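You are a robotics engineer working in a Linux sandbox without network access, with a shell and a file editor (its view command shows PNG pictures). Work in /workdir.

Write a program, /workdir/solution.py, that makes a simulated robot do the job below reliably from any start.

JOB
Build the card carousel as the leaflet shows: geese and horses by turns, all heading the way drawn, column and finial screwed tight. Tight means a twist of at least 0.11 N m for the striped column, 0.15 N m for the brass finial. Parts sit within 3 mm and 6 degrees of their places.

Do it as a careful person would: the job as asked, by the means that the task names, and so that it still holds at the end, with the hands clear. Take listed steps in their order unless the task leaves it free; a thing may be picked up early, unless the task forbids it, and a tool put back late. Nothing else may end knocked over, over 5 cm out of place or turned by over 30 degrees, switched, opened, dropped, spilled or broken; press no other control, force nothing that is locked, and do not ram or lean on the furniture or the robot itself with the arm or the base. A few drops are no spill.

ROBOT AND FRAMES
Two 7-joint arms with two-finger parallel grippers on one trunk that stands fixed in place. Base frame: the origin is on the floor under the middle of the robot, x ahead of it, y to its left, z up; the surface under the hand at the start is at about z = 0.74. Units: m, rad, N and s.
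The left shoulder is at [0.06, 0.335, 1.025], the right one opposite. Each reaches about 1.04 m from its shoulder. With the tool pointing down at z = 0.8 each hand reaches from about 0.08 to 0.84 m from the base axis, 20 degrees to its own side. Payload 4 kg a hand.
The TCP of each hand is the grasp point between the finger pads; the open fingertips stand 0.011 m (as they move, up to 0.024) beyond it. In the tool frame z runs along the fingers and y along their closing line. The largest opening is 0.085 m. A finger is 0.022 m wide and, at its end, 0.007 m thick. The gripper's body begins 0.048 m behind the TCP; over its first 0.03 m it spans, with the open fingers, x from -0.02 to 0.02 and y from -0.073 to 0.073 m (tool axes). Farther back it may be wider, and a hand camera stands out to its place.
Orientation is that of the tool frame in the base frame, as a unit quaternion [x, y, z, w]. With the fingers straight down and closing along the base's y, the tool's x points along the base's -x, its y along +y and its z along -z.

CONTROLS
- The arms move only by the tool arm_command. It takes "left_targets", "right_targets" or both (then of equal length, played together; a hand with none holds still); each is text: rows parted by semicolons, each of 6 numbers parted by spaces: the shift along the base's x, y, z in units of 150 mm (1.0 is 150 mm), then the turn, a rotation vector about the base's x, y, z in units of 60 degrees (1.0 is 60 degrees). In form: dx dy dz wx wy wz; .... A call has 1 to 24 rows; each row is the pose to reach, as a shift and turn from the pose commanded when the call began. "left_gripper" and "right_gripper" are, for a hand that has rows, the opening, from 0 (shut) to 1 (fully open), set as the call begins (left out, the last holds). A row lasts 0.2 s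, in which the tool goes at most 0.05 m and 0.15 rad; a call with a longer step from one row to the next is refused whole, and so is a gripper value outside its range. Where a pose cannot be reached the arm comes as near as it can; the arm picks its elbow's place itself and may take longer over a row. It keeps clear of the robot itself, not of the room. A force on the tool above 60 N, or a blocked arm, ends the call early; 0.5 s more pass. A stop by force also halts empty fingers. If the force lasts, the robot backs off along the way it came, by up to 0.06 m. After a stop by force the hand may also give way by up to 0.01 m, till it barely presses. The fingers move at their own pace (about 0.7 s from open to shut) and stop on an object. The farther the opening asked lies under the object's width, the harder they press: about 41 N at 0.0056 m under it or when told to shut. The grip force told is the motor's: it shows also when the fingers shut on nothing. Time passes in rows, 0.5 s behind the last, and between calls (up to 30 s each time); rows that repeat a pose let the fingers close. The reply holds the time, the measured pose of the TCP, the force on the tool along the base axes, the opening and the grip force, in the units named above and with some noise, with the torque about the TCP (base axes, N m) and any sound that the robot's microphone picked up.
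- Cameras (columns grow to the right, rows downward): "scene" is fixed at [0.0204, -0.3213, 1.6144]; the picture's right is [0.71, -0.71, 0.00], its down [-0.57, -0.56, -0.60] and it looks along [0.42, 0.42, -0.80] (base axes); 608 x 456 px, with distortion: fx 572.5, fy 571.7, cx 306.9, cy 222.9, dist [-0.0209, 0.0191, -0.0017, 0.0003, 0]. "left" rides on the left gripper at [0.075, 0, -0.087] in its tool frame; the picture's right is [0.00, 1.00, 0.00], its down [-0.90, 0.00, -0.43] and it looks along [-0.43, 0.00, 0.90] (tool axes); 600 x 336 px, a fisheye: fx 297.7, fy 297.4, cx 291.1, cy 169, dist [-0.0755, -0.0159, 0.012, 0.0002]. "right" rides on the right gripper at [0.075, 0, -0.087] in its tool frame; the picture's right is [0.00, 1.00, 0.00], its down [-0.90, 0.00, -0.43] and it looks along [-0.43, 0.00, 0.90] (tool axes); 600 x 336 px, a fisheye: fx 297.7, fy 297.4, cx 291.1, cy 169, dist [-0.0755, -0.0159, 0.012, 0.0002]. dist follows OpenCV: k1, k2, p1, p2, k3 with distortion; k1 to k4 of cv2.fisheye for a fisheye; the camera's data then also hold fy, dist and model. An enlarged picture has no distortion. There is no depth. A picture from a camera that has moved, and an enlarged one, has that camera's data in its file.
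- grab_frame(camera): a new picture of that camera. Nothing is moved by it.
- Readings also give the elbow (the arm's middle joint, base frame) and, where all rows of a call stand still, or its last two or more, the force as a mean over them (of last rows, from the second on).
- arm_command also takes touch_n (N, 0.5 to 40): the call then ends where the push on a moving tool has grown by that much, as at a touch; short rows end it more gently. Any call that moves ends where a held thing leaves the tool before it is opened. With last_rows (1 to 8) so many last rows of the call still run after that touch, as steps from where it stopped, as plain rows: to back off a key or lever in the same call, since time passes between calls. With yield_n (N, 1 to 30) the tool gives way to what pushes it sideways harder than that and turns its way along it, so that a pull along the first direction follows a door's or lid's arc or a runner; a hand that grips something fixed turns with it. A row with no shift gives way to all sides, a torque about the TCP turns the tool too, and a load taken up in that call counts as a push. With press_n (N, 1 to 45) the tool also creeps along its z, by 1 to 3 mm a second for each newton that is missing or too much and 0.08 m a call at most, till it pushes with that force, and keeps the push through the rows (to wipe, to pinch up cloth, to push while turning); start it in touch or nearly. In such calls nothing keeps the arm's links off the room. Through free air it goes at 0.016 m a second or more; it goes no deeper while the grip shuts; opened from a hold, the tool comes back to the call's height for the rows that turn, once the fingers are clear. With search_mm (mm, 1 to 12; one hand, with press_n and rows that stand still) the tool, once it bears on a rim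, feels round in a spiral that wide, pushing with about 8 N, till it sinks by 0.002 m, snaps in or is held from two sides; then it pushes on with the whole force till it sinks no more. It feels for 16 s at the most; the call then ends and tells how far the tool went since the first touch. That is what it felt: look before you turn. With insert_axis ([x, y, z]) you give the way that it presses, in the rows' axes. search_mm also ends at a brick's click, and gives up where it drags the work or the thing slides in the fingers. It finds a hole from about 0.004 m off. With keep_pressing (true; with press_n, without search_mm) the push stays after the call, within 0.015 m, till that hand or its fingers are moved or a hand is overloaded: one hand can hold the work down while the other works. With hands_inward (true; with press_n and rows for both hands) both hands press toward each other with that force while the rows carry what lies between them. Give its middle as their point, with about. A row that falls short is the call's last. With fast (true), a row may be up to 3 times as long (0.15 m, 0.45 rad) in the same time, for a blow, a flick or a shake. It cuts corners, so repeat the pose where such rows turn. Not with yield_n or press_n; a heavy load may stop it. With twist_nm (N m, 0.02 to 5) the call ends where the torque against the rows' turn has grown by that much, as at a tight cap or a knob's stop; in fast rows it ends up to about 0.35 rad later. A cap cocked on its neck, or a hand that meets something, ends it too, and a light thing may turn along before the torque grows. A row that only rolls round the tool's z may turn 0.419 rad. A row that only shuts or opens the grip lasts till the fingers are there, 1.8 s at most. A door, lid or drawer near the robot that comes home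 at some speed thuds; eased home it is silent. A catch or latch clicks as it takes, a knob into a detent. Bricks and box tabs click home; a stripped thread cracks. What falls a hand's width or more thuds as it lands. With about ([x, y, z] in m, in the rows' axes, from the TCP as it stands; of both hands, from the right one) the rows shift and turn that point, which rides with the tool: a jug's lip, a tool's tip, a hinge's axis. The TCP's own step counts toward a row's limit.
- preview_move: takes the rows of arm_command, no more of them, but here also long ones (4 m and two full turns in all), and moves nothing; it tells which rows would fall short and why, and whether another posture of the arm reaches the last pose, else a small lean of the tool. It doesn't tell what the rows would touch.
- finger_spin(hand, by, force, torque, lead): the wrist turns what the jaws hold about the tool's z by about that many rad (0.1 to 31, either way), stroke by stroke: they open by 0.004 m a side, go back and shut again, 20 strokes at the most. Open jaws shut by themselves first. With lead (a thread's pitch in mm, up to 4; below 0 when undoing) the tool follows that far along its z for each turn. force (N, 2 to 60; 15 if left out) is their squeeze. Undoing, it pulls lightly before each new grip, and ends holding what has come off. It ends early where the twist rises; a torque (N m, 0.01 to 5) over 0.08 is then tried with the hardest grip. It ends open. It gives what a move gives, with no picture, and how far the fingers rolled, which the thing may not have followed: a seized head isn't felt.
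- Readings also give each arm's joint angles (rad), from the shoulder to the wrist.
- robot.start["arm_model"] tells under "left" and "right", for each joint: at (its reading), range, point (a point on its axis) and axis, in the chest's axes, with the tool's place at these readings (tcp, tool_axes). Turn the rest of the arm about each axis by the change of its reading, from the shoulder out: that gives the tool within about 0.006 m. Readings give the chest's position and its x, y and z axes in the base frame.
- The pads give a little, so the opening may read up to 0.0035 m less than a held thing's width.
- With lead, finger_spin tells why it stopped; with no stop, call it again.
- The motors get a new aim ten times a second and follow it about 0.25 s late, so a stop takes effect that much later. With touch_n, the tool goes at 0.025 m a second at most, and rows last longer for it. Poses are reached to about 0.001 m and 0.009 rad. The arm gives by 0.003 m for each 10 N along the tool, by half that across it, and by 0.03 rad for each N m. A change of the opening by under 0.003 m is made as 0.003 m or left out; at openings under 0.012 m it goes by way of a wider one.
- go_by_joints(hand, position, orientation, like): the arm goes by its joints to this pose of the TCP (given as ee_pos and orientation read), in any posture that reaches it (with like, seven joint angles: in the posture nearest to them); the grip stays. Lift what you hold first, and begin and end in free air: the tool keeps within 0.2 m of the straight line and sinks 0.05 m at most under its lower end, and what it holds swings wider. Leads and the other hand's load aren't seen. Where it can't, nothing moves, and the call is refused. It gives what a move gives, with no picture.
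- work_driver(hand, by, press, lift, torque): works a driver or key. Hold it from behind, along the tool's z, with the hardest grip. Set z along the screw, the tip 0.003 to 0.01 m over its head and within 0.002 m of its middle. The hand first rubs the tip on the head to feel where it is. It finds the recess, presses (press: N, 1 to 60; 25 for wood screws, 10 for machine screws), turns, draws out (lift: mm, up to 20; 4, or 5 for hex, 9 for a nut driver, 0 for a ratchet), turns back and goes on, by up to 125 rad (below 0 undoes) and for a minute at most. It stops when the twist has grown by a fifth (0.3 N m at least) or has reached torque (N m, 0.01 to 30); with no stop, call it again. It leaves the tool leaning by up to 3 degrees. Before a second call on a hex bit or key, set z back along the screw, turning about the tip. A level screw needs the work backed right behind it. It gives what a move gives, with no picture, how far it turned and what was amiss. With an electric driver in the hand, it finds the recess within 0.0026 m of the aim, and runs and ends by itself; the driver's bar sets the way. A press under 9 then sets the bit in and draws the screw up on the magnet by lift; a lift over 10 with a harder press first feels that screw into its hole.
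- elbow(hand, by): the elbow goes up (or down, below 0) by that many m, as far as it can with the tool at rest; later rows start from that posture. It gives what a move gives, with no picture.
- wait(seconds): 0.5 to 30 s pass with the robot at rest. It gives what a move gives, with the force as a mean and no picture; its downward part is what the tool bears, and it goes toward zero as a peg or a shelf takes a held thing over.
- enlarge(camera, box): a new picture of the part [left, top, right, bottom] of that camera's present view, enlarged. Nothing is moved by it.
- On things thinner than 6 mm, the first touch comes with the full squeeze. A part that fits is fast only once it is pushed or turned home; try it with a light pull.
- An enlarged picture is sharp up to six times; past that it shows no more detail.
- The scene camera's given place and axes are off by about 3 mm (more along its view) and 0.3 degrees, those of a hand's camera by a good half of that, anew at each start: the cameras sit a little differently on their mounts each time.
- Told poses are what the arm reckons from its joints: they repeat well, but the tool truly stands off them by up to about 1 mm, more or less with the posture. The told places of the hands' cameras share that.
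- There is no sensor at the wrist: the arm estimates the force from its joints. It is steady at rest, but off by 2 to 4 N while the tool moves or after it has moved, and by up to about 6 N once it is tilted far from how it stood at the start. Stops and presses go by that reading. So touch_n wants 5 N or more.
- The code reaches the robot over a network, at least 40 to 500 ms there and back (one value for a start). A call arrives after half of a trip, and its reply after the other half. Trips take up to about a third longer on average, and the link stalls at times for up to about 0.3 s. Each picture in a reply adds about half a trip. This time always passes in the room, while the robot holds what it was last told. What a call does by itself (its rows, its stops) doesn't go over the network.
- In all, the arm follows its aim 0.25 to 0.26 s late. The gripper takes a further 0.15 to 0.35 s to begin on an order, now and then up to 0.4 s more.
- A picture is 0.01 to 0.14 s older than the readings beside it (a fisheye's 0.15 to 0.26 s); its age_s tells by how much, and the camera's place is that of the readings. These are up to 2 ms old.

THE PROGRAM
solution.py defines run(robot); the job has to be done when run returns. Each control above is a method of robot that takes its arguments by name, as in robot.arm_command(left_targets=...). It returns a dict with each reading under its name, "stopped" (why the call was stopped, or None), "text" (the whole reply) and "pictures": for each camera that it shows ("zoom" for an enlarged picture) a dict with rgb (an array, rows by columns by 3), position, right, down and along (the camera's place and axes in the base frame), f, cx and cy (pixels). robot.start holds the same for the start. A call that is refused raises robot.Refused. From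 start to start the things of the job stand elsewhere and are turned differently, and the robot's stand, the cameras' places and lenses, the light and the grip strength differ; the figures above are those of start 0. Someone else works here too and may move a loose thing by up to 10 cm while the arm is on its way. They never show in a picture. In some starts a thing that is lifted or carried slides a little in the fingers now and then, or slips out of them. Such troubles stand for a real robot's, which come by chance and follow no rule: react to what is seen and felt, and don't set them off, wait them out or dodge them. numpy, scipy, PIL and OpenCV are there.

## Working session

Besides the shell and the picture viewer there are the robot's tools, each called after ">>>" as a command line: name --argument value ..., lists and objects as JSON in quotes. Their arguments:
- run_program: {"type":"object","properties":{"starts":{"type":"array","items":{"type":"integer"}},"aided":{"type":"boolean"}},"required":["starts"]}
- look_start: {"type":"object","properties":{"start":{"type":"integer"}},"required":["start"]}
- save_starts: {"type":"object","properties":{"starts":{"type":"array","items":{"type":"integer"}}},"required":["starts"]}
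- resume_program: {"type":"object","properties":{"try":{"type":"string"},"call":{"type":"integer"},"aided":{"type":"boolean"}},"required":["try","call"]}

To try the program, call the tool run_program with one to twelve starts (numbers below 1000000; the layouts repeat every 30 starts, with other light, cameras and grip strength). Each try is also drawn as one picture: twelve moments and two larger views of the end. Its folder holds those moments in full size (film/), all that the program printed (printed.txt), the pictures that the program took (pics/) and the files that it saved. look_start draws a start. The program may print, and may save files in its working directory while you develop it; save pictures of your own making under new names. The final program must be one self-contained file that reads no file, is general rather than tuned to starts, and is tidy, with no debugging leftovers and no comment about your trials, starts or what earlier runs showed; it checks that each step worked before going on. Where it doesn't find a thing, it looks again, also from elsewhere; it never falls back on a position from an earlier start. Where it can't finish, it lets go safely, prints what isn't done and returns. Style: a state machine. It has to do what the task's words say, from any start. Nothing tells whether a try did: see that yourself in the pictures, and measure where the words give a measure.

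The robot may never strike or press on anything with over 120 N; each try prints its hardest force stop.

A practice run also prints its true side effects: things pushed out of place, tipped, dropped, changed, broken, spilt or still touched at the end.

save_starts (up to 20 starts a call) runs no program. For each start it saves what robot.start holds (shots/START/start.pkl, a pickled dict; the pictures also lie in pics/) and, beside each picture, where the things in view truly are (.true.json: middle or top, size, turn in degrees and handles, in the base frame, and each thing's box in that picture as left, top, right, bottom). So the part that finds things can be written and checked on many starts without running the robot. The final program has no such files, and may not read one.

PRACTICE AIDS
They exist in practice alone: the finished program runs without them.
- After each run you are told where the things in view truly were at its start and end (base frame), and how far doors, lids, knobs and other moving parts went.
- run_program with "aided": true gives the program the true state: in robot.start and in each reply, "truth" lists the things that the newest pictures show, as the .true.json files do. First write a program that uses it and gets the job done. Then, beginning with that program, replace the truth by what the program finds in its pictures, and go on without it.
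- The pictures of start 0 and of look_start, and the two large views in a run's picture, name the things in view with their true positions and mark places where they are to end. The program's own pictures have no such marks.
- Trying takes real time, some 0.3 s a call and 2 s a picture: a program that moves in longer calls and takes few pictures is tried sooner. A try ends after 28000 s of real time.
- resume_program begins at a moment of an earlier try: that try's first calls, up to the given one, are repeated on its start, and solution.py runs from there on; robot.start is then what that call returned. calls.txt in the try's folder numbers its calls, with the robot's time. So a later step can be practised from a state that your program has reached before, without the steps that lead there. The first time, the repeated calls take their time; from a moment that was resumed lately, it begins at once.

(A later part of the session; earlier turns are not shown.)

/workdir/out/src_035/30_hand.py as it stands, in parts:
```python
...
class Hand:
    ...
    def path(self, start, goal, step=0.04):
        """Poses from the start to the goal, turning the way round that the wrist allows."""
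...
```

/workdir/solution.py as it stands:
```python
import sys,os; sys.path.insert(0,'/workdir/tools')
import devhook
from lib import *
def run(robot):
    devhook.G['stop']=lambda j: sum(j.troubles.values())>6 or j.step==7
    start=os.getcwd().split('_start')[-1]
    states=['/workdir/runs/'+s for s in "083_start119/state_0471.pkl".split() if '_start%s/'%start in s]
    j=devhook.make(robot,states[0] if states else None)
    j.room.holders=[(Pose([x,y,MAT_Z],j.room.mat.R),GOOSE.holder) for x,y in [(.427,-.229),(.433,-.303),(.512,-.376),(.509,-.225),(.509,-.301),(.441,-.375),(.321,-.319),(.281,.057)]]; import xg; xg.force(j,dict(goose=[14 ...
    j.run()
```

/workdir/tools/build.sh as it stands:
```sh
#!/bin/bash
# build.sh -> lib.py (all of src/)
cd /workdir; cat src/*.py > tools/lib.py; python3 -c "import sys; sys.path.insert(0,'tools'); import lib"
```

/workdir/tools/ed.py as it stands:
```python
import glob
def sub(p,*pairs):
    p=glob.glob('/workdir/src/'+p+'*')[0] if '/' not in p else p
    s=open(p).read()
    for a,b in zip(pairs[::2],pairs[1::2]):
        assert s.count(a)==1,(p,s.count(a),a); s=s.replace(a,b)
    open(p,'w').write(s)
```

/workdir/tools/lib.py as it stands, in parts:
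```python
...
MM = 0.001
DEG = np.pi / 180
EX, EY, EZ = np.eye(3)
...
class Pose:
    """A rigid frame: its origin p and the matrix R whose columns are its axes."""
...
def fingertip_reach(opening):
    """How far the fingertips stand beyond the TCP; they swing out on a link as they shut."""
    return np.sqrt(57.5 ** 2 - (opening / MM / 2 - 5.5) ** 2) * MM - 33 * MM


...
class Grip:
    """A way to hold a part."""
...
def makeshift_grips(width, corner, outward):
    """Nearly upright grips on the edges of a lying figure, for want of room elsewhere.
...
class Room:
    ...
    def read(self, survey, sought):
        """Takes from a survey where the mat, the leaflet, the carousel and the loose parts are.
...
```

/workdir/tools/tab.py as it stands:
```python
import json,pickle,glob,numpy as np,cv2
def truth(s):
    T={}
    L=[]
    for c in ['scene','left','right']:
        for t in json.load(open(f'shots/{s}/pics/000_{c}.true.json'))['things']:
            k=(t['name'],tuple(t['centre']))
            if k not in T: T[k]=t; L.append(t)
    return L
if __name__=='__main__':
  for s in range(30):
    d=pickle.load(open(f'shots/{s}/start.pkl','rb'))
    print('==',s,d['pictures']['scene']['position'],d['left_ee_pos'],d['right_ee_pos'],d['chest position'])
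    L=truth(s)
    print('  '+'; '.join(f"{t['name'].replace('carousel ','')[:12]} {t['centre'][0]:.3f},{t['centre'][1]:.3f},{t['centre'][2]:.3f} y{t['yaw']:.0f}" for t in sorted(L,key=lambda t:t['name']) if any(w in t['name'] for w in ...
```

```bash
cd /workdir && cat > /tmp/e.py <<'E'
import sys; sys.path.insert(0,'tools')
from ed import sub
sub('25_kinds','def makeshift_grips(width, corner, outward):','def makeshift_grips(width, corner, outward, dislike):',
'''        choices.append(Grip(end @ Pose(-fingertip_reach(width) * EZ), width, width + 8 * MM, 1.5 + tilt - 130 * depth))
''','''        tool = end @ Pose(-fingertip_reach(width) * EZ)
        choices.append(Grip(tool, width, width + 8 * MM, dislike + tilt - 130 * depth))
''',
'makeshift_grips(14 * MM, 7.5 * MM * EZ, np.pi)','makeshift_grips(14 * MM, 7.5 * MM * EZ, np.pi, 1.5)',
'side * 90 * DEG)\n    solids','side * 90 * DEG, 3.5)\n    solids')
E
python /tmp/e.py; awk 'length>120' src/*.py; bash tools/build.sh; python tools/unused.py; cat src/50_job.py
```

```text
unused ['_', '__getitem__', '__init__', '__matmul__', '__post_init__', 'check', 'finish', 'look_over', 'mount', 'pick', 'relay', 'review', 'screw', 'turn_deck', 'unscrew']
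undefined ['refusal', 'trouble']


# ---------------------------------------------------------------- the job

class State(Enum):
    SURVEY = auto()
    CALIBRATE = auto()
    FIND = auto()
    PICK = auto()
    RELAY = auto()
    MOUNT = auto()
    SCREW = auto()
    CHECK = auto()
    STRAIGHTEN = auto()
    TURN_DECK = auto()
    REVIEW = auto()
    LOOK_OVER = auto()
    UNSCREW = auto()
    RECOVER = auto()
    FINISH = auto()
    DONE = auto()


PROBES = millimetres((0, 0, 0), (0, 0, 0), (-1.4, 0, 0), (1.4, 0, 0), (0, 0, 0),  # where to aim, miss after miss
                     (-2.8, 0, 0), (2.8, 0, 0), (0, 1.2, 0), (0, -1.2, 0))
DECK_PLAY = 2 * MM  # how far the deck dips under a push at a slot
STROKE, SNUG, PRESS = 188 * DEG, 8 * DEG, 4.0
TROUBLES_PER_STEP, RELAYS_PER_STEP, STRAIGHTENINGS_PER_PART, STROKES_PER_PART = 10, 10, 3, 40
REVIEWS, REOPENINGS = 4, 3


class Job:
    def __init__(self, robot):
        self.link = Link(robot)
        self.hands = [Hand(self.link, side) for side in ("left", "right")]
        self.room = Room()
        self.pilot = Pilot(self.hands, self.room)
        self.planner = Planner(self.pilot)
        self.eyes = Eyes(self.planner)
        self.calibrated = self.reviewed = self.looked_over = False
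        self.part = None  # the part of this step, once it is chosen
        self.reviews = 0
        self.reopenings = 0  # how often the canopy has had to come off again
        self.troubles, self.relays, self.misses, self.straightenings = Counter(), Counter(), Counter(), Counter()
        self.state = State.SURVEY

    @property
    def step(self):
        return len(STEPS) - len(self.room.to_do())

    def run(self):
        while self.state is not State.DONE:
            self.planner.doubt = 0.04 * self.troubles[self.step]
            try:
                self.state = getattr(self, self.state.name.lower())()
            except Trouble as trouble:
                print(f"{self.state.name}: {trouble}")
                self.troubles[self.step] += 1
                self.state = State.RECOVER if self.troubles[self.step] < TROUBLES_PER_STEP else State.FINISH

    def pending(self):
        """The state in which the job goes on."""
        room, load = self.room, self.room.load
        if not self.calibrated:
            return State.CALIBRATE
        if load:
            aside = room.in_the_way(load.part) or (load.taken_lying and not load.part.kind.foot)
            return State.RELAY if aside else State.MOUNT
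        covers = [part for part in room.mounted() if room.in_the_way(part)]
        if covers:
            self.part = covers[-1]
            return State.UNSCREW if self.part.kind.twist else State.PICK
        self.part = self.part or next((part for part in room.mounted() if not part.checked), None)
        if self.part and self.part.mounted:
            return State.SCREW if self.part.kind.twist and not self.part.tight else State.CHECK
        if not room.to_do():
            return State.FINISH if self.looked_over else State.LOOK_OVER
        return State.REVIEW if room.to_do()[0] is CANOPY and not self.reviewed else State.FIND

    # ------------------------------------------------------------ states

    def survey(self):
        """Looks over the whole table."""
        self.eyes.overlook()
        self.eyes.read_views(self.part)
        if self.room.widest() is DECK and self.room.riders():
            self.eyes.count_seats()
        return self.pending()

    def calibrate(self):
        """Learns how each camera sits on its hand, and reads the survey anew with that."""
        for hand in self.hands:
            self.eyes.calibrate(hand)
        self.calibrated, self.room.mat, self.room.holders = True, None, []
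        self.eyes.read_views(self.part)
        return State.FIND

    def find(self):
        """Takes a close look where the survey has spotted the next part, until it is found."""
        room = self.room
        if not self.part or not self.part.pose:
            self.part = min(room.loose(self.part.kind if self.part else room.to_do()[0]),
                            key=lambda part: level_distance(part.pose.p, room.carousel.p) if part.pose else np.inf)
        part = self.part
        while part.pose and not self.eyes.examine(part):
            room.blanks.append(part.middle)
            part.pose = room.leads.pop(0) if room.leads else None
        if not part.pose:
            raise Trouble(f"the {part.kind.name} is not in sight")
        fell, room.leads, room.blanks, room.left_at = room.left_at is not None, [], [], None
        if fell and part.kind is CANOPY and level_distance(part.pose.p, room.carousel.p) > CANOPY_RADIUS:
            self.part = None
            return State.REVIEW
        return State.PICK

    def pick(self):
        """Takes the part with a grip that also suits its seat, or else a place on the way there."""
        part, kind, planner = self.part, self.part.kind, self.planner
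        for_its_seat = (kind.foot or not part.lying) and not self.room.in_the_way(part)
        direct = for_its_seat and planner.transfer(part, self.room.places(kind, part.lying))
        if not direct and kind in FIGURES and (not part.lying or self.relays[self.step] % 4):
            if planner.transfer(part, [(0.0, part.pose)]):
                return State.TURN_DECK
        plan = direct or planner.transfer(part, planner.way_stations(part))
        if not plan:
            raise Trouble(f"no hand can get at the {kind.name}")
        _, hand, grip = plan
        self.reach_for(hand, part, grip)
        if kind.foot and part.lying:
            hand.shift(-PINCH_DEPTH * EZ, 0.7 * MM, touch_n=5)  # or the fingers may shut above it
        self.take_hold(hand, grip)
        load = self.room.load = Load(hand, part, grip, part.pose)
        part.mounted, part.checked, part.turned = False, False, 0.0
        closing = hand.pose.R[:, 1]
        load.place_at(part.pose.shifted(dot(hand.pose.p - part.middle, closing) * closing))
        if kind.foot and UPRIGHT < part.pose.lean < 10 * DEG:
            hand.move(load.pose().erect() @ load.grip.tool)  # or its foot would jam as it is drawn out
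        on_axis_of_carousel = level_distance(part.pose.p, self.room.carousel.p) < 10 * MM
        self.rise(hand, (HOVER + (kind.mouth - part.pose.p[2] if on_axis_of_carousel else 0)) * EZ, 4 * MM)
        return State.MOUNT if direct else State.RELAY

    def relay(self):
        """Sets the part down, so that the next grip is a better one or so that it is out of the way."""
        load = self.room.load
        self.relays[self.step] += 1
        places = self.planner.way_stations(load.part) + [(8.0, load.source)]
        choice = self.planner.place(load.hand, load.part, load.grip, places)
        if not choice or self.relays[self.step] > RELAYS_PER_STEP:
            raise Trouble(f"the {load.part.kind.name} cannot be brought to its seat")
        self.set_down(choice[1])
        if self.room.in_the_way(load.part):
            self.part = self.room.left_at = None
        return self.pending()

    def mount(self):
        """Puts the part in the hand onto the carousel."""
        room, load = self.room, self.room.load
        hand, part, kind, grip = load.hand, load.part, load.part.kind, load.grip
        choice = (self.planner.place(hand, part, grip, room.places(kind, load.taken_lying))
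                  or self.planner.place(hand, part, grip, room.places(kind, True)))
        if not choice:
            return State.RELAY
        self.reviewed = self.reviewed and kind not in FIGURES
        seat = room.carousel.inverse() @ choice[1]
        mouth, rest = (Pose(at_height(seat.p, z), seat.R) for z in (kind.mouth, kind.seat + kind.thread))
        self.eyes.sight(mouth)
        load.goal = room.carousel @ rest
        self.pilot.travel(hand, room.carousel @ mouth.shifted(HOVER * EZ) @ grip.tool)
        if kind.foot:
            self.eyes.measure_foot(mouth)
        else:
            self.eyes.measure_load()
        probe = level_frame(mouth.p, hand.pose).R @ PROBES[self.misses[part] % len(PROBES)]
        self.line_up((room.carousel @ mouth).shifted(probe))
        foot = self.lower_to(rest.p[2], lightly=bool(kind.foot))
        if foot.p[2] < (mouth.p[2] + rest.p[2]) / 2:
            del self.misses[part]
            if room.is_seat(kind, room.carousel @ rest):
                room.add_to_carousel(part, room.carousel @ rest)
            else:
                part.pose = room.left_at = room.carousel @ rest
            self.let_go()
            return self.pending()
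        if load.slim:  # the rim tells how far it has slid, which may have misled the eye
            load.grip, touched = grip, kind.mouth - (DECK_PLAY if kind in FIGURES else 0.0)
            load.place_at(load.pose().shifted((touched - load.pose().p[2]) * EZ))
        self.rise(hand, HOVER * EZ, 4 * MM)
        self.misses[part] += 1
        if self.misses[part] % len(PROBES) == 0:
            raise Trouble(f"the {kind.name} does not go into its seat")
        return State.MOUNT

    def screw(self):
        """Turns the part clockwise, stroke by stroke, until it is down its thread and feels tight.

        The twist is felt only roughly and the base may turn along, so one sign of tightness is not trusted alone.
        Signs are the stops and twists of the last strokes, and each quarter turn to spare.
        While the finial still runs free and can be undone alone, the figures below it are looked over.
        """
        part, kind = self.part, self.part.kind
        hand, grip = self.reach_to_turn(part, -STROKE - 2 * SNUG)
        start, signs = part.pose @ grip.tool, deque(maxlen=3)
        for _ in range(STROKES_PER_PART):
            ahead, last = kind.run_down - part.turned, kind.home - kind.run_down + 2 * DEG
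            if kind is FINIAL and ahead < 1.5 * STROKE and not self.looked_over and self.reopenings < REOPENINGS:
                self.clear_of(hand, part)
                return State.LOOK_OVER
            turned, stops, twist = self.stroke(hand, grip, np.clip(ahead, last, STROKE), brisk=ahead > last)
            part.turn_by(turned)
            signs.append(stops + sum(twist > share * kind.twist for share in (1.15, 2, 3)))
            spare = (part.turned - kind.home) / (90 * DEG)
            if spare > 0 and sum(signs) + int(spare) >= kind.signs:
                self.take_hold(hand, grip)
                hand.roll(-SNUG, 0.04)  # without the push, which relieves the thread
                hand.grip(grip.opening)
                part.pose, part.tight = Pose(at_height(self.room.carousel.p, kind.seat), part.pose.R), True
                self.looked_over = False
                self.clear_of(hand, part)
                return State.CHECK
            hand.roll(turned, 0.4)
            hand.move(start)
        raise Trouble(f"the {kind.name} does not get tight")

    def check(self):
        """Looks whether the part sits in its place."""
        part = self.part
        pose = self.eyes.inspect(part)
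        if not pose or np.linalg.norm(pose.p - part.pose.p) > 2.5 * MM or pose.lean > ASLANT:
            if not part.tight:
                part.pose = self.room.left_at = pose or part.pose
                part.mounted = False
            raise Trouble(f"the {part.kind.name} does not sit in its place")
        if part.kind in FIGURES and pose.lean > UPRIGHT and self.straightenings[part] < STRAIGHTENINGS_PER_PART:
            return State.STRAIGHTEN
        part.checked, self.part = True, None
        return self.pending()

    def straighten(self):
        """Closes the fingers loosely round a figure that leans in its slot, which sets it upright."""
        self.straightenings[self.part] += 1
        self.reviewed = self.reviewed and self.reviews >= REVIEWS
        self.lead_round([self.part], 0.0)
        return State.CHECK

    def turn_deck(self):
        """Turns the deck by one of its figures, to bring the free seats within reach."""
        self.relays[self.step] += 1
        to_the_robot = min((wrap(np.pi - bearing(place.p - self.room.carousel.p))
                            for _, place in self.room.places(self.part.kind, self.part.lying)), key=abs)
        angle = np.copysign(45 * DEG, to_the_robot)
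        if self.relays[self.step] > RELAYS_PER_STEP or not self.lead_round(self.room.mounted(*FIGURES), angle):
            raise Trouble(f"no seat for the {self.part.kind.name} is within reach")
        return State.FIND

    def review(self):
        """Looks at all figures before the canopy covers them, as handling one may have tipped the others."""
        for part in self.eyes.doubtful_figures():
            part.checked = False
        self.reviewed, self.reviews = True, self.reviews + 1
        self.straightenings.clear()
        return self.pending()

    def look_over(self):
        """Looks under the canopy whether all figures have stayed in their seats."""
        self.looked_over = True
        missing = self.eyes.missing_figures()
        for part in missing:
            part.checked = False
        if self.room.mounted(FINIAL)[0].tight:
            return State.FINISH
        if missing:
            self.reviewed = self.looked_over = False
            self.reopenings += 1
        return self.pending()

    def unscrew(self):
        """Turns the finial back off its thread, with a turn to spare."""
        part = self.part
        hand, grip = self.reach_to_turn(part, STROKE)
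        start = part.pose @ grip.tool
        while part.turned > -2 * np.pi:
            self.take_hold(hand, grip)
            stopped = hand.roll(STROKE, 0.16)
            if stopped:
                raise Trouble(f"the {part.kind.name} does not come off: {stopped}")
            part.turn_by(-STROKE)
            hand.grip(grip.opening)
            hand.roll(-STROKE, 0.4)
            hand.move(start)
        self.clear_of(hand, part)
        return State.PICK

    def recover(self):
        """Frees the hands, and has everything looked at anew."""
        load = self.room.load
        if load and not load.hand.holds(load.grip):
            over_its_goal = load.goal and level_distance(load.pose().p, load.goal.p) < 15 * MM
            load.part.pose, self.room.left_at, self.room.load = None, load.goal if over_its_goal else load.pose(), None
        for hand in self.hands:
            hand.settle()
            if hand.pose.p[2] < 1.0:
                if not self.room.load_of(hand) and hand.reading("grasp_force") > 5:
                    hand.grip(hand.width + 12 * MM)
                hand.shift(min(0.1, 1.02 - hand.pose.p[2]) * way_out(hand.pose), 0.012)
                hand.settle()
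        return State.SURVEY

    def finish(self):
        """Puts down what is still held, clears the hands and tells what is not done."""
        undone = [kind.name for kind in self.room.to_do()]
        letting_go = [self.recover, self.give_back, self.drop_gently] if undone else []
        for action in letting_go + [partial(self.pilot.park, hand) for hand in self.hands]:
            try:
                action()
            except Trouble as trouble:
                print(f"FINISH: {trouble}")
        print("Not done: " + ", ".join(undone) if undone else "The carousel is built.")
        return State.DONE

    # ------------------------------------------------------------ handling

    @staticmethod
    def rise(hand, by, step):
        stopped = hand.shift(by, step)
        if stopped:
            raise Trouble(f"the {hand.side} hand was stopped on its way up: {stopped}")

    def clear_of(self, hand, part):
        self.rise(hand, over(hand.pose, hand.width, part.top).p - hand.pose.p, 0.012)

    def reach_for(self, hand, part, grip):
        """Brings the open fingers round the part, after a last look from above."""
        self.pilot.travel(hand, over(part.pose @ grip.tool, grip.opening, part.top), grip.opening)
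        self.eyes.last_look(hand, part)
        self.descend(hand, part, grip)

    def reach_to_turn(self, part, angle):
        """Brings fingers that can turn the part by this angle round it, at one height however far it has sunk."""
        choice = self.planner.turning([part], angle)
        if not choice:
            raise Trouble(f"no hand can turn the {part.kind.name}")
        _, hand, _, grip = choice
        grip = replace(grip, tool=grip.tool.shifted(part.sunk * EZ))
        self.reach_for(hand, part, grip)
        return hand, grip

    def descend(self, hand, part, grip):
        goal = part.pose @ grip.tool
        hand.move(over(goal, grip.opening, part.top, 6 * MM))
        if hand.shift(goal.p - hand.pose.p, 4 * MM, touch_n=10) and hand.pose.p[2] > goal.p[2] + 1.5 * MM:
            self.room.bumps.append(goal)
            raise Trouble(f"the fingers met something on their way down to the {part.kind.name}")

    def take_hold(self, hand, grip):
        hand.grip(0.0)
        if not hand.holds(grip):
            raise Trouble(f"the fingers did not close on the {self.part.kind.name}")

    def lead_round(self, figures, angle):
        """Leads one of these figures round by the angle, or only sets it upright; returns whether one was in reach."""
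        choice = self.planner.turning(figures, angle)
        if choice:
            _, hand, figure, grip = choice
            grip = replace(grip, opening=grip.opening + 7 * MM)
            self.pilot.travel(hand, over(figure.pose @ grip.tool, grip.opening, figure.top), grip.opening)
            self.eyes.locate_carousel(hand)
            self.descend(hand, figure, grip)
            if angle:
                self.take_hold(hand, grip)
                hand.roll(angle, 0.04, about=at_height(self.room.carousel.p - hand.pose.p, 0).tolist())
                self.room.move_carousel(self.room.carousel.spun(angle))
            else:
                hand.grip(grip.width + 1.3 * MM)  # loosely: out of a pinch it would spring over again
            hand.grip(grip.opening)
            self.clear_of(hand, figure)
        return bool(choice)

    def line_up(self, mouth):
        """Brings the load's foot down to just above this pose, correcting its way as it goes."""
        load = self.room.load
        unloaded = load.hand.reading("ft_force")[2]
        for _ in range(7):
            foot = load.pose(load.hand.glance().tool)
            off, height = at_height(mouth.p - foot.p, 0), foot.p[2] - mouth.p[2]
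            if height < 4.5 * MM and np.linalg.norm(off) < 0.6 * MM:
                return
            askew = turn_vector(mouth.R @ foot.R.T)
            askew = askew if np.linalg.norm(askew) > 0.7 * DEG else np.zeros(3)
            move = off + ((2.5 if 4.5 * MM < height < 12 * MM else 8) * MM - height) * EZ
            row = np.append(move - np.cross(askew, foot.p - load.hand.pose.p), askew)
            count = int(np.clip(np.linalg.norm(move) / (1.5 * MM), 4, 23))
            stopped = load.hand.send([row * min(k / count, 1) for k in range(1, count + 2)], touch_n=8)
            if stopped or load.hand.reading("ft_force")[2] > unloaded + 8:
                return

    def lower_to(self, z, lightly=False):
        """Lowers the load's foot to this height, or until it bears on something; returns the load's pose.

        Lightly, it ends a hair above that height: a push off the axis would rock the deck.
        """
        load, aim = self.room.load, z + (0.6 if lightly else -4) * MM
        for force in (6, 8):
            load.hand.shift((aim - load.pose().p[2]) * EZ, 1.3 * MM, touch_n=force)
            if not load.hand.holds(load.grip):
                raise Trouble(f"the {load.part.kind.name} has left the fingers")
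            if load.pose().p[2] < z + 2 * MM:
                break
        return load.pose()

    def stroke(self, hand, grip, angle, brisk):
        """Grips, turns clockwise and lets go; returns the turn, how often a twist stopped it, and the last twist.

        Pressing down keeps the base from turning along. A stop by twist turns the hand back a little,
        so a short slow turn follows it.
        """
        def turned():
            return wrap(midway - hand.pose.yaw) + angle / 2

        self.take_hold(hand, grip)
        midway, stops = hand.pose.yaw - angle / 2, 0
        step, limit = (0.16, 0.35) if brisk else (0.06, 0.25)
        while stops < 3 and turned() < angle - 2 * SNUG:
            if not hand.roll(turned() - angle, step, press_n=PRESS, twist_nm=limit):
                break
            hand.roll(-SNUG, 0.04, press_n=PRESS)
            stops += 1
        loaded = hand.reading("ft_torque")[2]
        hand.grip(grip.opening)
        return turned(), stops, loaded - hand.reading("ft_torque")[2]

    def let_go(self):
        load, self.room.load = self.room.load, None
        load.hand.grip(load.grip.opening)
        self.clear_of(load.hand, load.part)

    def set_down(self, place):
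        load = self.room.load
        self.pilot.travel(load.hand, place.shifted(HOVER * EZ) @ load.grip.tool)
        into_holder = load.part.kind.foot and not load.taken_lying
        if not (into_holder or place.toppled):
            self.eyes.measure_load()
        self.line_up(place.shifted((TAB_LENGTH if into_holder else 3 * MM) * EZ))
        self.lower_to(place.p[2])
        load.part.pose = self.room.left_at = place
        self.let_go()

    def give_back(self):
        if self.room.load:
            self.set_down(self.room.load.source)

    def drop_gently(self):
        """Lowers a load that could not be given back onto whatever is below it, and lets go."""
        load = self.room.load
        if load:
            load.hand.settle()
            load.hand.shift(-self.room.over_floor(load.pose().point(load.part.kind.surface)) * EZ, 4 * MM, touch_n=6)
            load.part.pose = load.pose()
            self.let_go()


def run(robot):
    Job(robot).run()
```

```bash
cd /workdir && grep -n "makeshift" src/*.py && rm -rf out/src_088 && cp -r src out/src_088 && cat src/*.py > solution.py && python -c "import ast;ast.parse(open('solution.py').read())" && wc -l solution.py && timeout 500 python tools/dry.py 2>&1 | tail -8; free -m; df -h . | tail -1
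```

```text
src/25_kinds.py:105:def makeshift_grips(width, corner, outward, dislike):
src/25_kinds.py:200:    makeshifts = makeshift_grips(14 * MM, 7.5 * MM * EZ, np.pi, 1.5)
src/25_kinds.py:203:        makeshifts += makeshift_grips(high - low, [side * 5.5 * MM, 0, (low + high) / 2], side * 90 * DEG, 3.5)
src/25_kinds.py:211:        lying_grips=(edge_grips(7 * MM, 92 * MM) + edge_grips(22 * MM, 12 * MM, dislike=0.3) + makeshifts
2582 solution.py
    self.link.call("go_by_joints", hand=self.side, position=goal.p.tolist(), like=like.tolist(),
    ~~~~~~~~~~~~~~^^^^^^^^^^^^^^^^^^^^^^^^^^^^^^^^^^^^^^^^^^^^^^^^^^^^^^^^^^^^^^^^^^^^^^^^^^^^^^
                   orientation=Rotation.from_matrix(goal.R).as_quat().tolist())
                   ^^^^^^^^^^^^^^^^^^^^^^^^^^^^^^^^^^^^^^^^^^^^^^^^^^^^^^^^^^^^
  File "/workdir/tools/lib.py", line 1090, in call
    except self.robot.Refused as refusal:
           ^^^^^^^^^^^^^^^^^^
AttributeError: 'Robot' object has no attribute 'Refused'
               total        used        free      shared  buff/cache   available
Mem:            3984         379        3538          13         336        3604
Swap:              0           0           0
/dev/vda        252G   19G   63G  24% /
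```

>>> run_program --starts '[157,158,159,160,161,162]'

```text
start 157: the program ran to its end; ended at 1889 s after 1227 calls; force stops 0; side effects: none; picture: runs/088_start157/film.png
truly, at the start (base frame, m): carousel base middle [0.555, -0.13, 0.78], turned -90.0 degrees; plastic washer middle [0.39, 0.005, 0.759], turned -90.0 degrees; carousel deck middle [0.42, 0.125, 0.762], turned -90.0 degrees; carousel goose middle [0.53, -0.285, 0.801], turned -90.0 degrees; carousel horse middle [0.53, -0.36, 0.801], turned -90.0 degrees; carousel goose middle [0.61, -0.435, 0.801], turned -90.0 degrees; carousel horse middle [0.61, -0.285, 0.801], turned -90.0 degrees; carousel goose middle [0.61, -0.36, 0.801], turned -90.0 degrees; carousel horse middle [0.53, -0.435, 0.801], turned -90.0 degrees; striped canopy middle [0.582, 0.135, 0.773], turned -90.0 degrees; pennant flag middle [0.42, -0.383, 0.777], turned -90.0 degrees; striped column middle [0.703, -0.034, 0.755], turned -30.0 degrees; brass finial middle [0.423, -0.329, 0.762], turned 105.0 degrees; carousel project board middle [0.5, -0.13, 0.751], turned -90.0 degrees; carousel leaflet middle [0.835, -0.161, 0.873], turned -92.0 degrees; tree layer middle [0.626, -0.715, 0.799], turned -90.0 degrees
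truly, at the end (base frame, m): carousel base middle [0.555, -0.129, 0.78], turned -111.0 degrees; carousel deck middle [0.555, -0.129, 0.786], turned 41.0 degrees; carousel goose middle [0.538, -0.178, 0.824], turned -19.0 degrees; carousel horse middle [0.53, -0.36, 0.801], turned -90.0 degrees; carousel goose middle [0.521, -0.09, 0.824], turned -139.0 degrees; carousel horse middle [0.383, -0.251, 0.769], turned 54.0 degrees; carousel goose middle [0.606, -0.12, 0.824], turned 102.0 degrees; carousel horse middle [0.53, -0.435, 0.801], turned -90.0 degrees; striped canopy middle [0.582, 0.135, 0.773], turned -90.0 degrees; pennant flag middle [0.42, -0.383, 0.777], turned -90.0 degrees; striped column middle [0.555, -0.129, 0.865], turned -32.0 degrees; brass finial middle [0.423, -0.329, 0.762], turned 105.0 degrees; tree layer middle [0.626, -0.715, 0.799], turned -90.0 degrees; battery light bar middle [0.579, -0.715, 0.757], turned -90.0 degrees; scalloped mount middle [0.674, -0.715, 0.799], turned -90.0 degrees
MOUNT: the right arm did not get through: stopped in row 17 (right hand): the held thing left the tool; the commanded pose is now the measured one
TURN_DECK: no seat for the horse is within reach
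TURN_DECK: no seat for the horse is within reach
RELAY: the horse cannot be brought to its seat
RELAY: the horse cannot be brought to its seat
RELAY: the horse cannot be brought to its seat
RELAY: the horse cannot be brought to its seat
RELAY: the horse cannot be brought to its seat
RELAY: the horse cannot be brought to its seat
RELAY: the horse cannot be brought to its seat
Not done: horse, horse, horse, canopy, finial, flag

start 158: the program ran to its end; ended at 1726 s after 1161 calls; force stops 0; side effects: none; picture: runs/088_start158/film.png
truly, at the start (base frame, m): carousel base middle [0.523, -0.057, 0.78], turned -89.0 degrees; plastic washer middle [0.356, 0.076, 0.759], turned -89.0 degrees; carousel deck middle [0.384, 0.196, 0.762], turned -89.0 degrees; carousel goose middle [0.5, -0.212, 0.801], turned -89.0 degrees; carousel horse middle [0.501, -0.287, 0.801], turned -89.0 degrees; carousel goose middle [0.582, -0.361, 0.801], turned -89.0 degrees; carousel horse middle [0.58, -0.211, 0.801], turned -89.0 degrees; carousel goose middle [0.581, -0.286, 0.801], turned -89.0 degrees; carousel horse middle [0.502, -0.362, 0.801], turned -89.0 degrees; striped canopy middle [0.546, 0.209, 0.773], turned -89.0 degrees; pennant flag middle [0.392, -0.311, 0.777], turned -89.0 degrees; striped column middle [0.663, 0.122, 0.755], turned -72.0 degrees; brass finial middle [0.326, -0.12, 0.762], turned -165.0 degrees; carousel project board middle [0.468, -0.058, 0.751], turned -89.0 degrees; carousel leaflet middle [0.792, -0.053, 0.873], turned -89.0 degrees
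truly, at the end (base frame, m): carousel base middle [0.523, -0.054, 0.78], turned -118.0 degrees; carousel deck middle [0.523, -0.054, 0.786], turned -148.0 degrees; carousel goose middle [0.471, -0.056, 0.824], turned -88.0 degrees; carousel horse middle [0.575, -0.052, 0.824], turned 92.0 degrees; carousel goose middle [0.55, -0.098, 0.824], turned 33.0 degrees; carousel horse middle [0.499, -0.101, 0.824], turned -27.0 degrees; carousel goose middle [0.547, -0.008, 0.824], turned 152.0 degrees; carousel horse middle [0.495, -0.01, 0.824], turned -148.0 degrees; striped canopy middle [0.523, -0.054, 0.896], turned -137.0 degrees; pennant flag middle [0.523, -0.067, 0.962], turned -90.0 degrees; striped column middle [0.523, -0.054, 0.865], turned 2.0 degrees; brass finial middle [0.523, -0.054, 0.933], turned -166.0 degrees; tree layer middle [0.576, -0.615, 0.799], turned -90.0 degrees; battery light bar middle [0.529, -0.615, 0.757], turned -90.0 degrees; scalloped mount middle [0.624, -0.615, 0.799], turned -90.0 degrees; grass layer middle [0.675, -0.615, 0.799], turned -90.0 degrees
FIND: the canopy is not in sight
The carousel is built.

start 159: the program ran to its end; ended at 1929 s after 1456 calls; force stops 0; side effects: none; picture: runs/088_start159/film.png
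truly, at the start (base frame, m): carousel base middle [0.469, 0.021, 0.78], turned -88.0 degrees; plastic washer middle [0.3, 0.15, 0.759], turned -88.0 degrees; carousel deck middle [0.325, 0.271, 0.762], turned -88.0 degrees; carousel goose middle [0.45, -0.135, 0.801], turned -88.0 degrees; carousel horse middle [0.453, -0.21, 0.801], turned -88.0 degrees; carousel goose middle [0.535, -0.282, 0.801], turned -88.0 degrees; carousel horse middle [0.53, -0.133, 0.801], turned -88.0 degrees; carousel goose middle [0.533, -0.207, 0.801], turned -88.0 degrees; carousel horse middle [0.455, -0.285, 0.801], turned -88.0 degrees; striped canopy middle [0.487, 0.286, 0.773], turned -88.0 degrees; pennant flag middle [0.344, -0.237, 0.777], turned -88.0 degrees; striped column middle [0.597, 0.062, 0.755], turned -30.0 degrees; brass finial middle [0.28, -0.157, 0.762], turned -167.0 degrees; carousel project board middle [0.414, 0.019, 0.751], turned -88.0 degrees; carousel leaflet middle [0.739, 0.03, 0.873], turned -88.0 degrees; scalloped mount middle [0.574, -0.565, 0.799], turned -90.0 degrees
truly, at the end (base frame, m): carousel base middle [0.464, 0.094, 0.78], turned -116.0 degrees; carousel deck middle [0.464, 0.093, 0.786], turned -97.0 degrees; carousel goose middle [0.515, 0.087, 0.824], turned 83.0 degrees; carousel horse middle [0.412, 0.099, 0.824], turned -98.0 degrees; carousel goose middle [0.443, 0.141, 0.824], turned -156.0 degrees; carousel goose middle [0.432, 0.052, 0.824], turned -37.0 degrees; carousel horse middle [0.495, 0.135, 0.824], turned 142.0 degrees; striped canopy middle [0.465, 0.094, 0.896], turned 133.0 degrees; pennant flag middle [0.459, 0.082, 0.962], turned -115.0 degrees; striped column middle [0.464, 0.094, 0.865], turned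 -65.0 degrees; brass finial middle [0.464, 0.094, 0.933], turned 156.0 degrees; tree layer middle [0.526, -0.565, 0.799], turned -90.0 degrees; battery light bar middle [0.479, -0.565, 0.757], turned -90.0 degrees; scalloped mount middle [0.574, -0.565, 0.799], turned -90.0 degrees; grass layer middle [0.625, -0.565, 0.799], turned -90.0 degrees; light box case middle [0.55, -0.77, 0.802], turned -90.0 degrees
CALIBRATE: the base is not where it was seen
MOUNT: the goose has left the fingers
MOUNT: the left arm did not get through: stopped in row 1 (left hand): the held thing left the tool; the commanded pose is now the measured one
CHECK: the flag does not sit in its place
The carousel is built.

start 160: the program ran to its end; ended at 2271 s after 1483 calls; force stops 0; side effects: none; picture: runs/088_start160/film.png
truly, at the start (base frame, m): carousel base middle [0.563, -0.078, 0.78], turned -94.0 degrees; plastic washer middle [0.407, 0.067, 0.759], turned -94.0 degrees; carousel deck middle [0.444, 0.185, 0.762], turned -94.0 degrees; carousel goose middle [0.528, -0.231, 0.801], turned -94.0 degrees; carousel horse middle [0.524, -0.306, 0.801], turned -94.0 degrees; carousel goose middle [0.599, -0.386, 0.801], turned -94.0 degrees; carousel horse middle [0.608, -0.237, 0.801], turned -94.0 degrees; carousel goose middle [0.603, -0.311, 0.801], turned -94.0 degrees; carousel horse middle [0.519, -0.381, 0.801], turned -94.0 degrees; striped canopy middle [0.607, 0.185, 0.773], turned -94.0 degrees; pennant flag middle [0.412, -0.322, 0.777], turned -94.0 degrees; striped column middle [0.685, 0.015, 0.764], turned 9.0 degrees; brass finial middle [0.407, -0.256, 0.762], turned -73.0 degrees; carousel project board middle [0.508, -0.075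, 0.751], turned -94.0 degrees; tree layer middle [0.626, -0.665, 0.799], turned -90.0 degrees; scalloped mount middle [0.673, -0.665, 0.799], turned -90.0 degrees
truly, at the end (base frame, m): carousel base middle [0.563, -0.08, 0.78], turned -114.0 degrees; carousel deck middle [0.563, -0.08, 0.786], turned -12.0 degrees; carousel goose middle [0.552, -0.131, 0.824], turned -12.0 degrees; carousel horse middle [0.574, -0.029, 0.824], turned 168.0 degrees; carousel goose middle [0.613, -0.064, 0.824], turned 107.0 degrees; carousel horse middle [0.511, -0.097, 0.824], turned -72.0 degrees; carousel goose middle [0.522, -0.042, 0.824], turned -132.0 degrees; carousel horse middle [0.602, -0.115, 0.824], turned 47.0 degrees; striped canopy middle [0.563, -0.08, 0.896], turned -59.0 degrees; pennant flag middle [0.563, -0.092, 0.962], turned -94.0 degrees; striped column middle [0.563, -0.08, 0.865], turned -77.0 degrees; brass finial middle [0.563, -0.08, 0.933], turned 164.0 degrees; tree layer middle [0.626, -0.665, 0.799], turned -90.0 degrees; battery light bar middle [0.579, -0.665, 0.757], turned -90.0 degrees; scalloped mount middle [0.673, -0.665, 0.799], turned -90.0 degrees; grass layer middle [0.724, -0.665, 0.799], turned -90.0 degrees
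MOUNT: the right arm did not get through: stopped in row 16 (right hand): the held thing left the tool; the commanded pose is now the measured one
FIND: the horse is not in sight
MOUNT: the right arm did not get through: stopped in row 7 (right hand): the held thing left the tool; the commanded pose is now the measured one
The carousel is built.

start 161: the program ran to its end; ended at 1775 s after 1185 calls; force stops 0; side effects: none; picture: runs/088_start161/film.png
truly, at the start (base frame, m): carousel base middle [0.498, -0.065, 0.78], turned -92.0 degrees; plastic washer middle [0.336, 0.075, 0.759], turned -92.0 degrees; carousel deck middle [0.337, 0.212, 0.762], turned 113.0 degrees; carousel goose middle [0.468, -0.219, 0.801], turned -92.0 degrees; carousel horse middle [0.466, -0.294, 0.801], turned -92.0 degrees; carousel goose middle [0.544, -0.371, 0.801], turned -92.0 degrees; carousel horse middle [0.548, -0.221, 0.801], turned -92.0 degrees; carousel goose middle [0.546, -0.296, 0.801], turned -92.0 degrees; carousel horse middle [0.464, -0.369, 0.801], turned -92.0 degrees; striped canopy middle [0.563, 0.209, 0.773], turned -176.0 degrees; pennant flag middle [0.356, -0.313, 0.777], turned -92.0 degrees; striped column middle [0.701, 0.05, 0.755], turned 164.0 degrees; brass finial middle [0.326, -0.181, 0.762], turned 40.0 degrees; carousel project board middle [0.443, -0.063, 0.751], turned -92.0 degrees; carousel leaflet middle [0.813, -0.083, 0.873], turned -94.0 degrees; tree layer middle [0.576, -0.615, 0.799], turned -90.0 degrees
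truly, at the end (base frame, m): carousel base middle [0.496, -0.065, 0.78], turned -110.0 degrees; carousel deck middle [0.496, -0.065, 0.786], turned 101.0 degrees; carousel goose middle [0.445, -0.075, 0.824], turned -78.0 degrees; carousel horse middle [0.547, -0.055, 0.824], turned 101.0 degrees; carousel goose middle [0.53, -0.104, 0.824], turned 42.0 degrees; carousel horse middle [0.462, -0.026, 0.824], turned -139.0 degrees; carousel goose middle [0.513, -0.016, 0.824], turned 160.0 degrees; carousel horse middle [0.48, -0.115, 0.824], turned -17.0 degrees; striped canopy middle [0.496, -0.064, 0.896], turned -151.0 degrees; striped column middle [0.496, -0.065, 0.865], turned -76.0 degrees; brass finial middle [0.496, -0.065, 0.933], turned 50.0 degrees; tree layer middle [0.576, -0.615, 0.799], turned -90.0 degrees; battery light bar middle [0.529, -0.615, 0.757], turned -90.0 degrees; scalloped mount middle [0.624, -0.615, 0.799], turned -90.0 degrees; grass layer middle [0.675, -0.615, 0.799], turned -90.0 degrees; sky layer middle [0.72, -0.615, 0.799], turned -90.0 degrees
MOUNT: the right arm did not get through: stopped in row 5 (right hand): the held thing left the tool; the commanded pose is now the measured one
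MOUNT: the right arm did not get through: stopped in row 4 (right hand): the held thing left the tool; the commanded pose is now the measured one
The carousel is built.

start 162: the program ran to its end; ended at 1434 s after 937 calls; force stops 0; side effects: none; picture: runs/088_start162/film.png
truly, at the start (base frame, m): carousel base middle [0.542, 0.017, 0.78], turned -90.0 degrees; plastic washer middle [0.378, 0.152, 0.759], turned -90.0 degrees; carousel deck middle [0.356, 0.289, 0.762], turned -73.0 degrees; carousel goose middle [0.517, -0.138, 0.801], turned -90.0 degrees; carousel horse middle [0.517, -0.213, 0.801], turned -90.0 degrees; carousel goose middle [0.597, -0.288, 0.801], turned -90.0 degrees; carousel horse middle [0.597, -0.139, 0.801], turned -90.0 degrees; carousel goose middle [0.597, -0.213, 0.801], turned -90.0 degrees; carousel horse middle [0.517, -0.288, 0.801], turned -90.0 degrees; striped canopy middle [0.57, 0.282, 0.773], turned -90.0 degrees; pennant flag middle [0.407, -0.236, 0.777], turned -90.0 degrees; striped column middle [0.703, 0.125, 0.755], turned 152.0 degrees; brass finial middle [0.355, -0.06, 0.762], turned 179.0 degrees; carousel project board middle [0.487, 0.017, 0.751], turned -90.0 degrees; carousel leaflet middle [0.862, -0.008, 0.873], turned -82.0 degrees
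truly, at the end (base frame, m): carousel base middle [0.543, 0.019, 0.78], turned -98.0 degrees; carousel deck middle [0.543, 0.018, 0.786], turned -68.0 degrees; carousel goose middle [0.495, -0.001, 0.824], turned -68.0 degrees; carousel horse middle [0.536, -0.033, 0.824], turned -8.0 degrees; carousel goose middle [0.584, -0.014, 0.824], turned 52.0 degrees; carousel horse middle [0.502, 0.05, 0.824], turned -127.0 degrees; carousel goose middle [0.55, 0.07, 0.824], turned 170.0 degrees; carousel horse middle [0.591, 0.038, 0.824], turned 112.0 degrees; striped canopy middle [0.543, 0.018, 0.896], turned 177.0 degrees; pennant flag middle [0.543, 0.005, 0.962], turned -90.0 degrees; striped column middle [0.543, 0.019, 0.865], turned 63.0 degrees; brass finial middle [0.543, 0.019, 0.933], turned 36.0 degrees; tree layer middle [0.626, -0.565, 0.799], turned -90.0 degrees; battery light bar middle [0.579, -0.565, 0.757], turned -90.0 degrees; scalloped mount middle [0.674, -0.565, 0.799], turned -90.0 degrees; grass layer middle [0.725, -0.565, 0.799], turned -90.0 degrees
The carousel is built.
```

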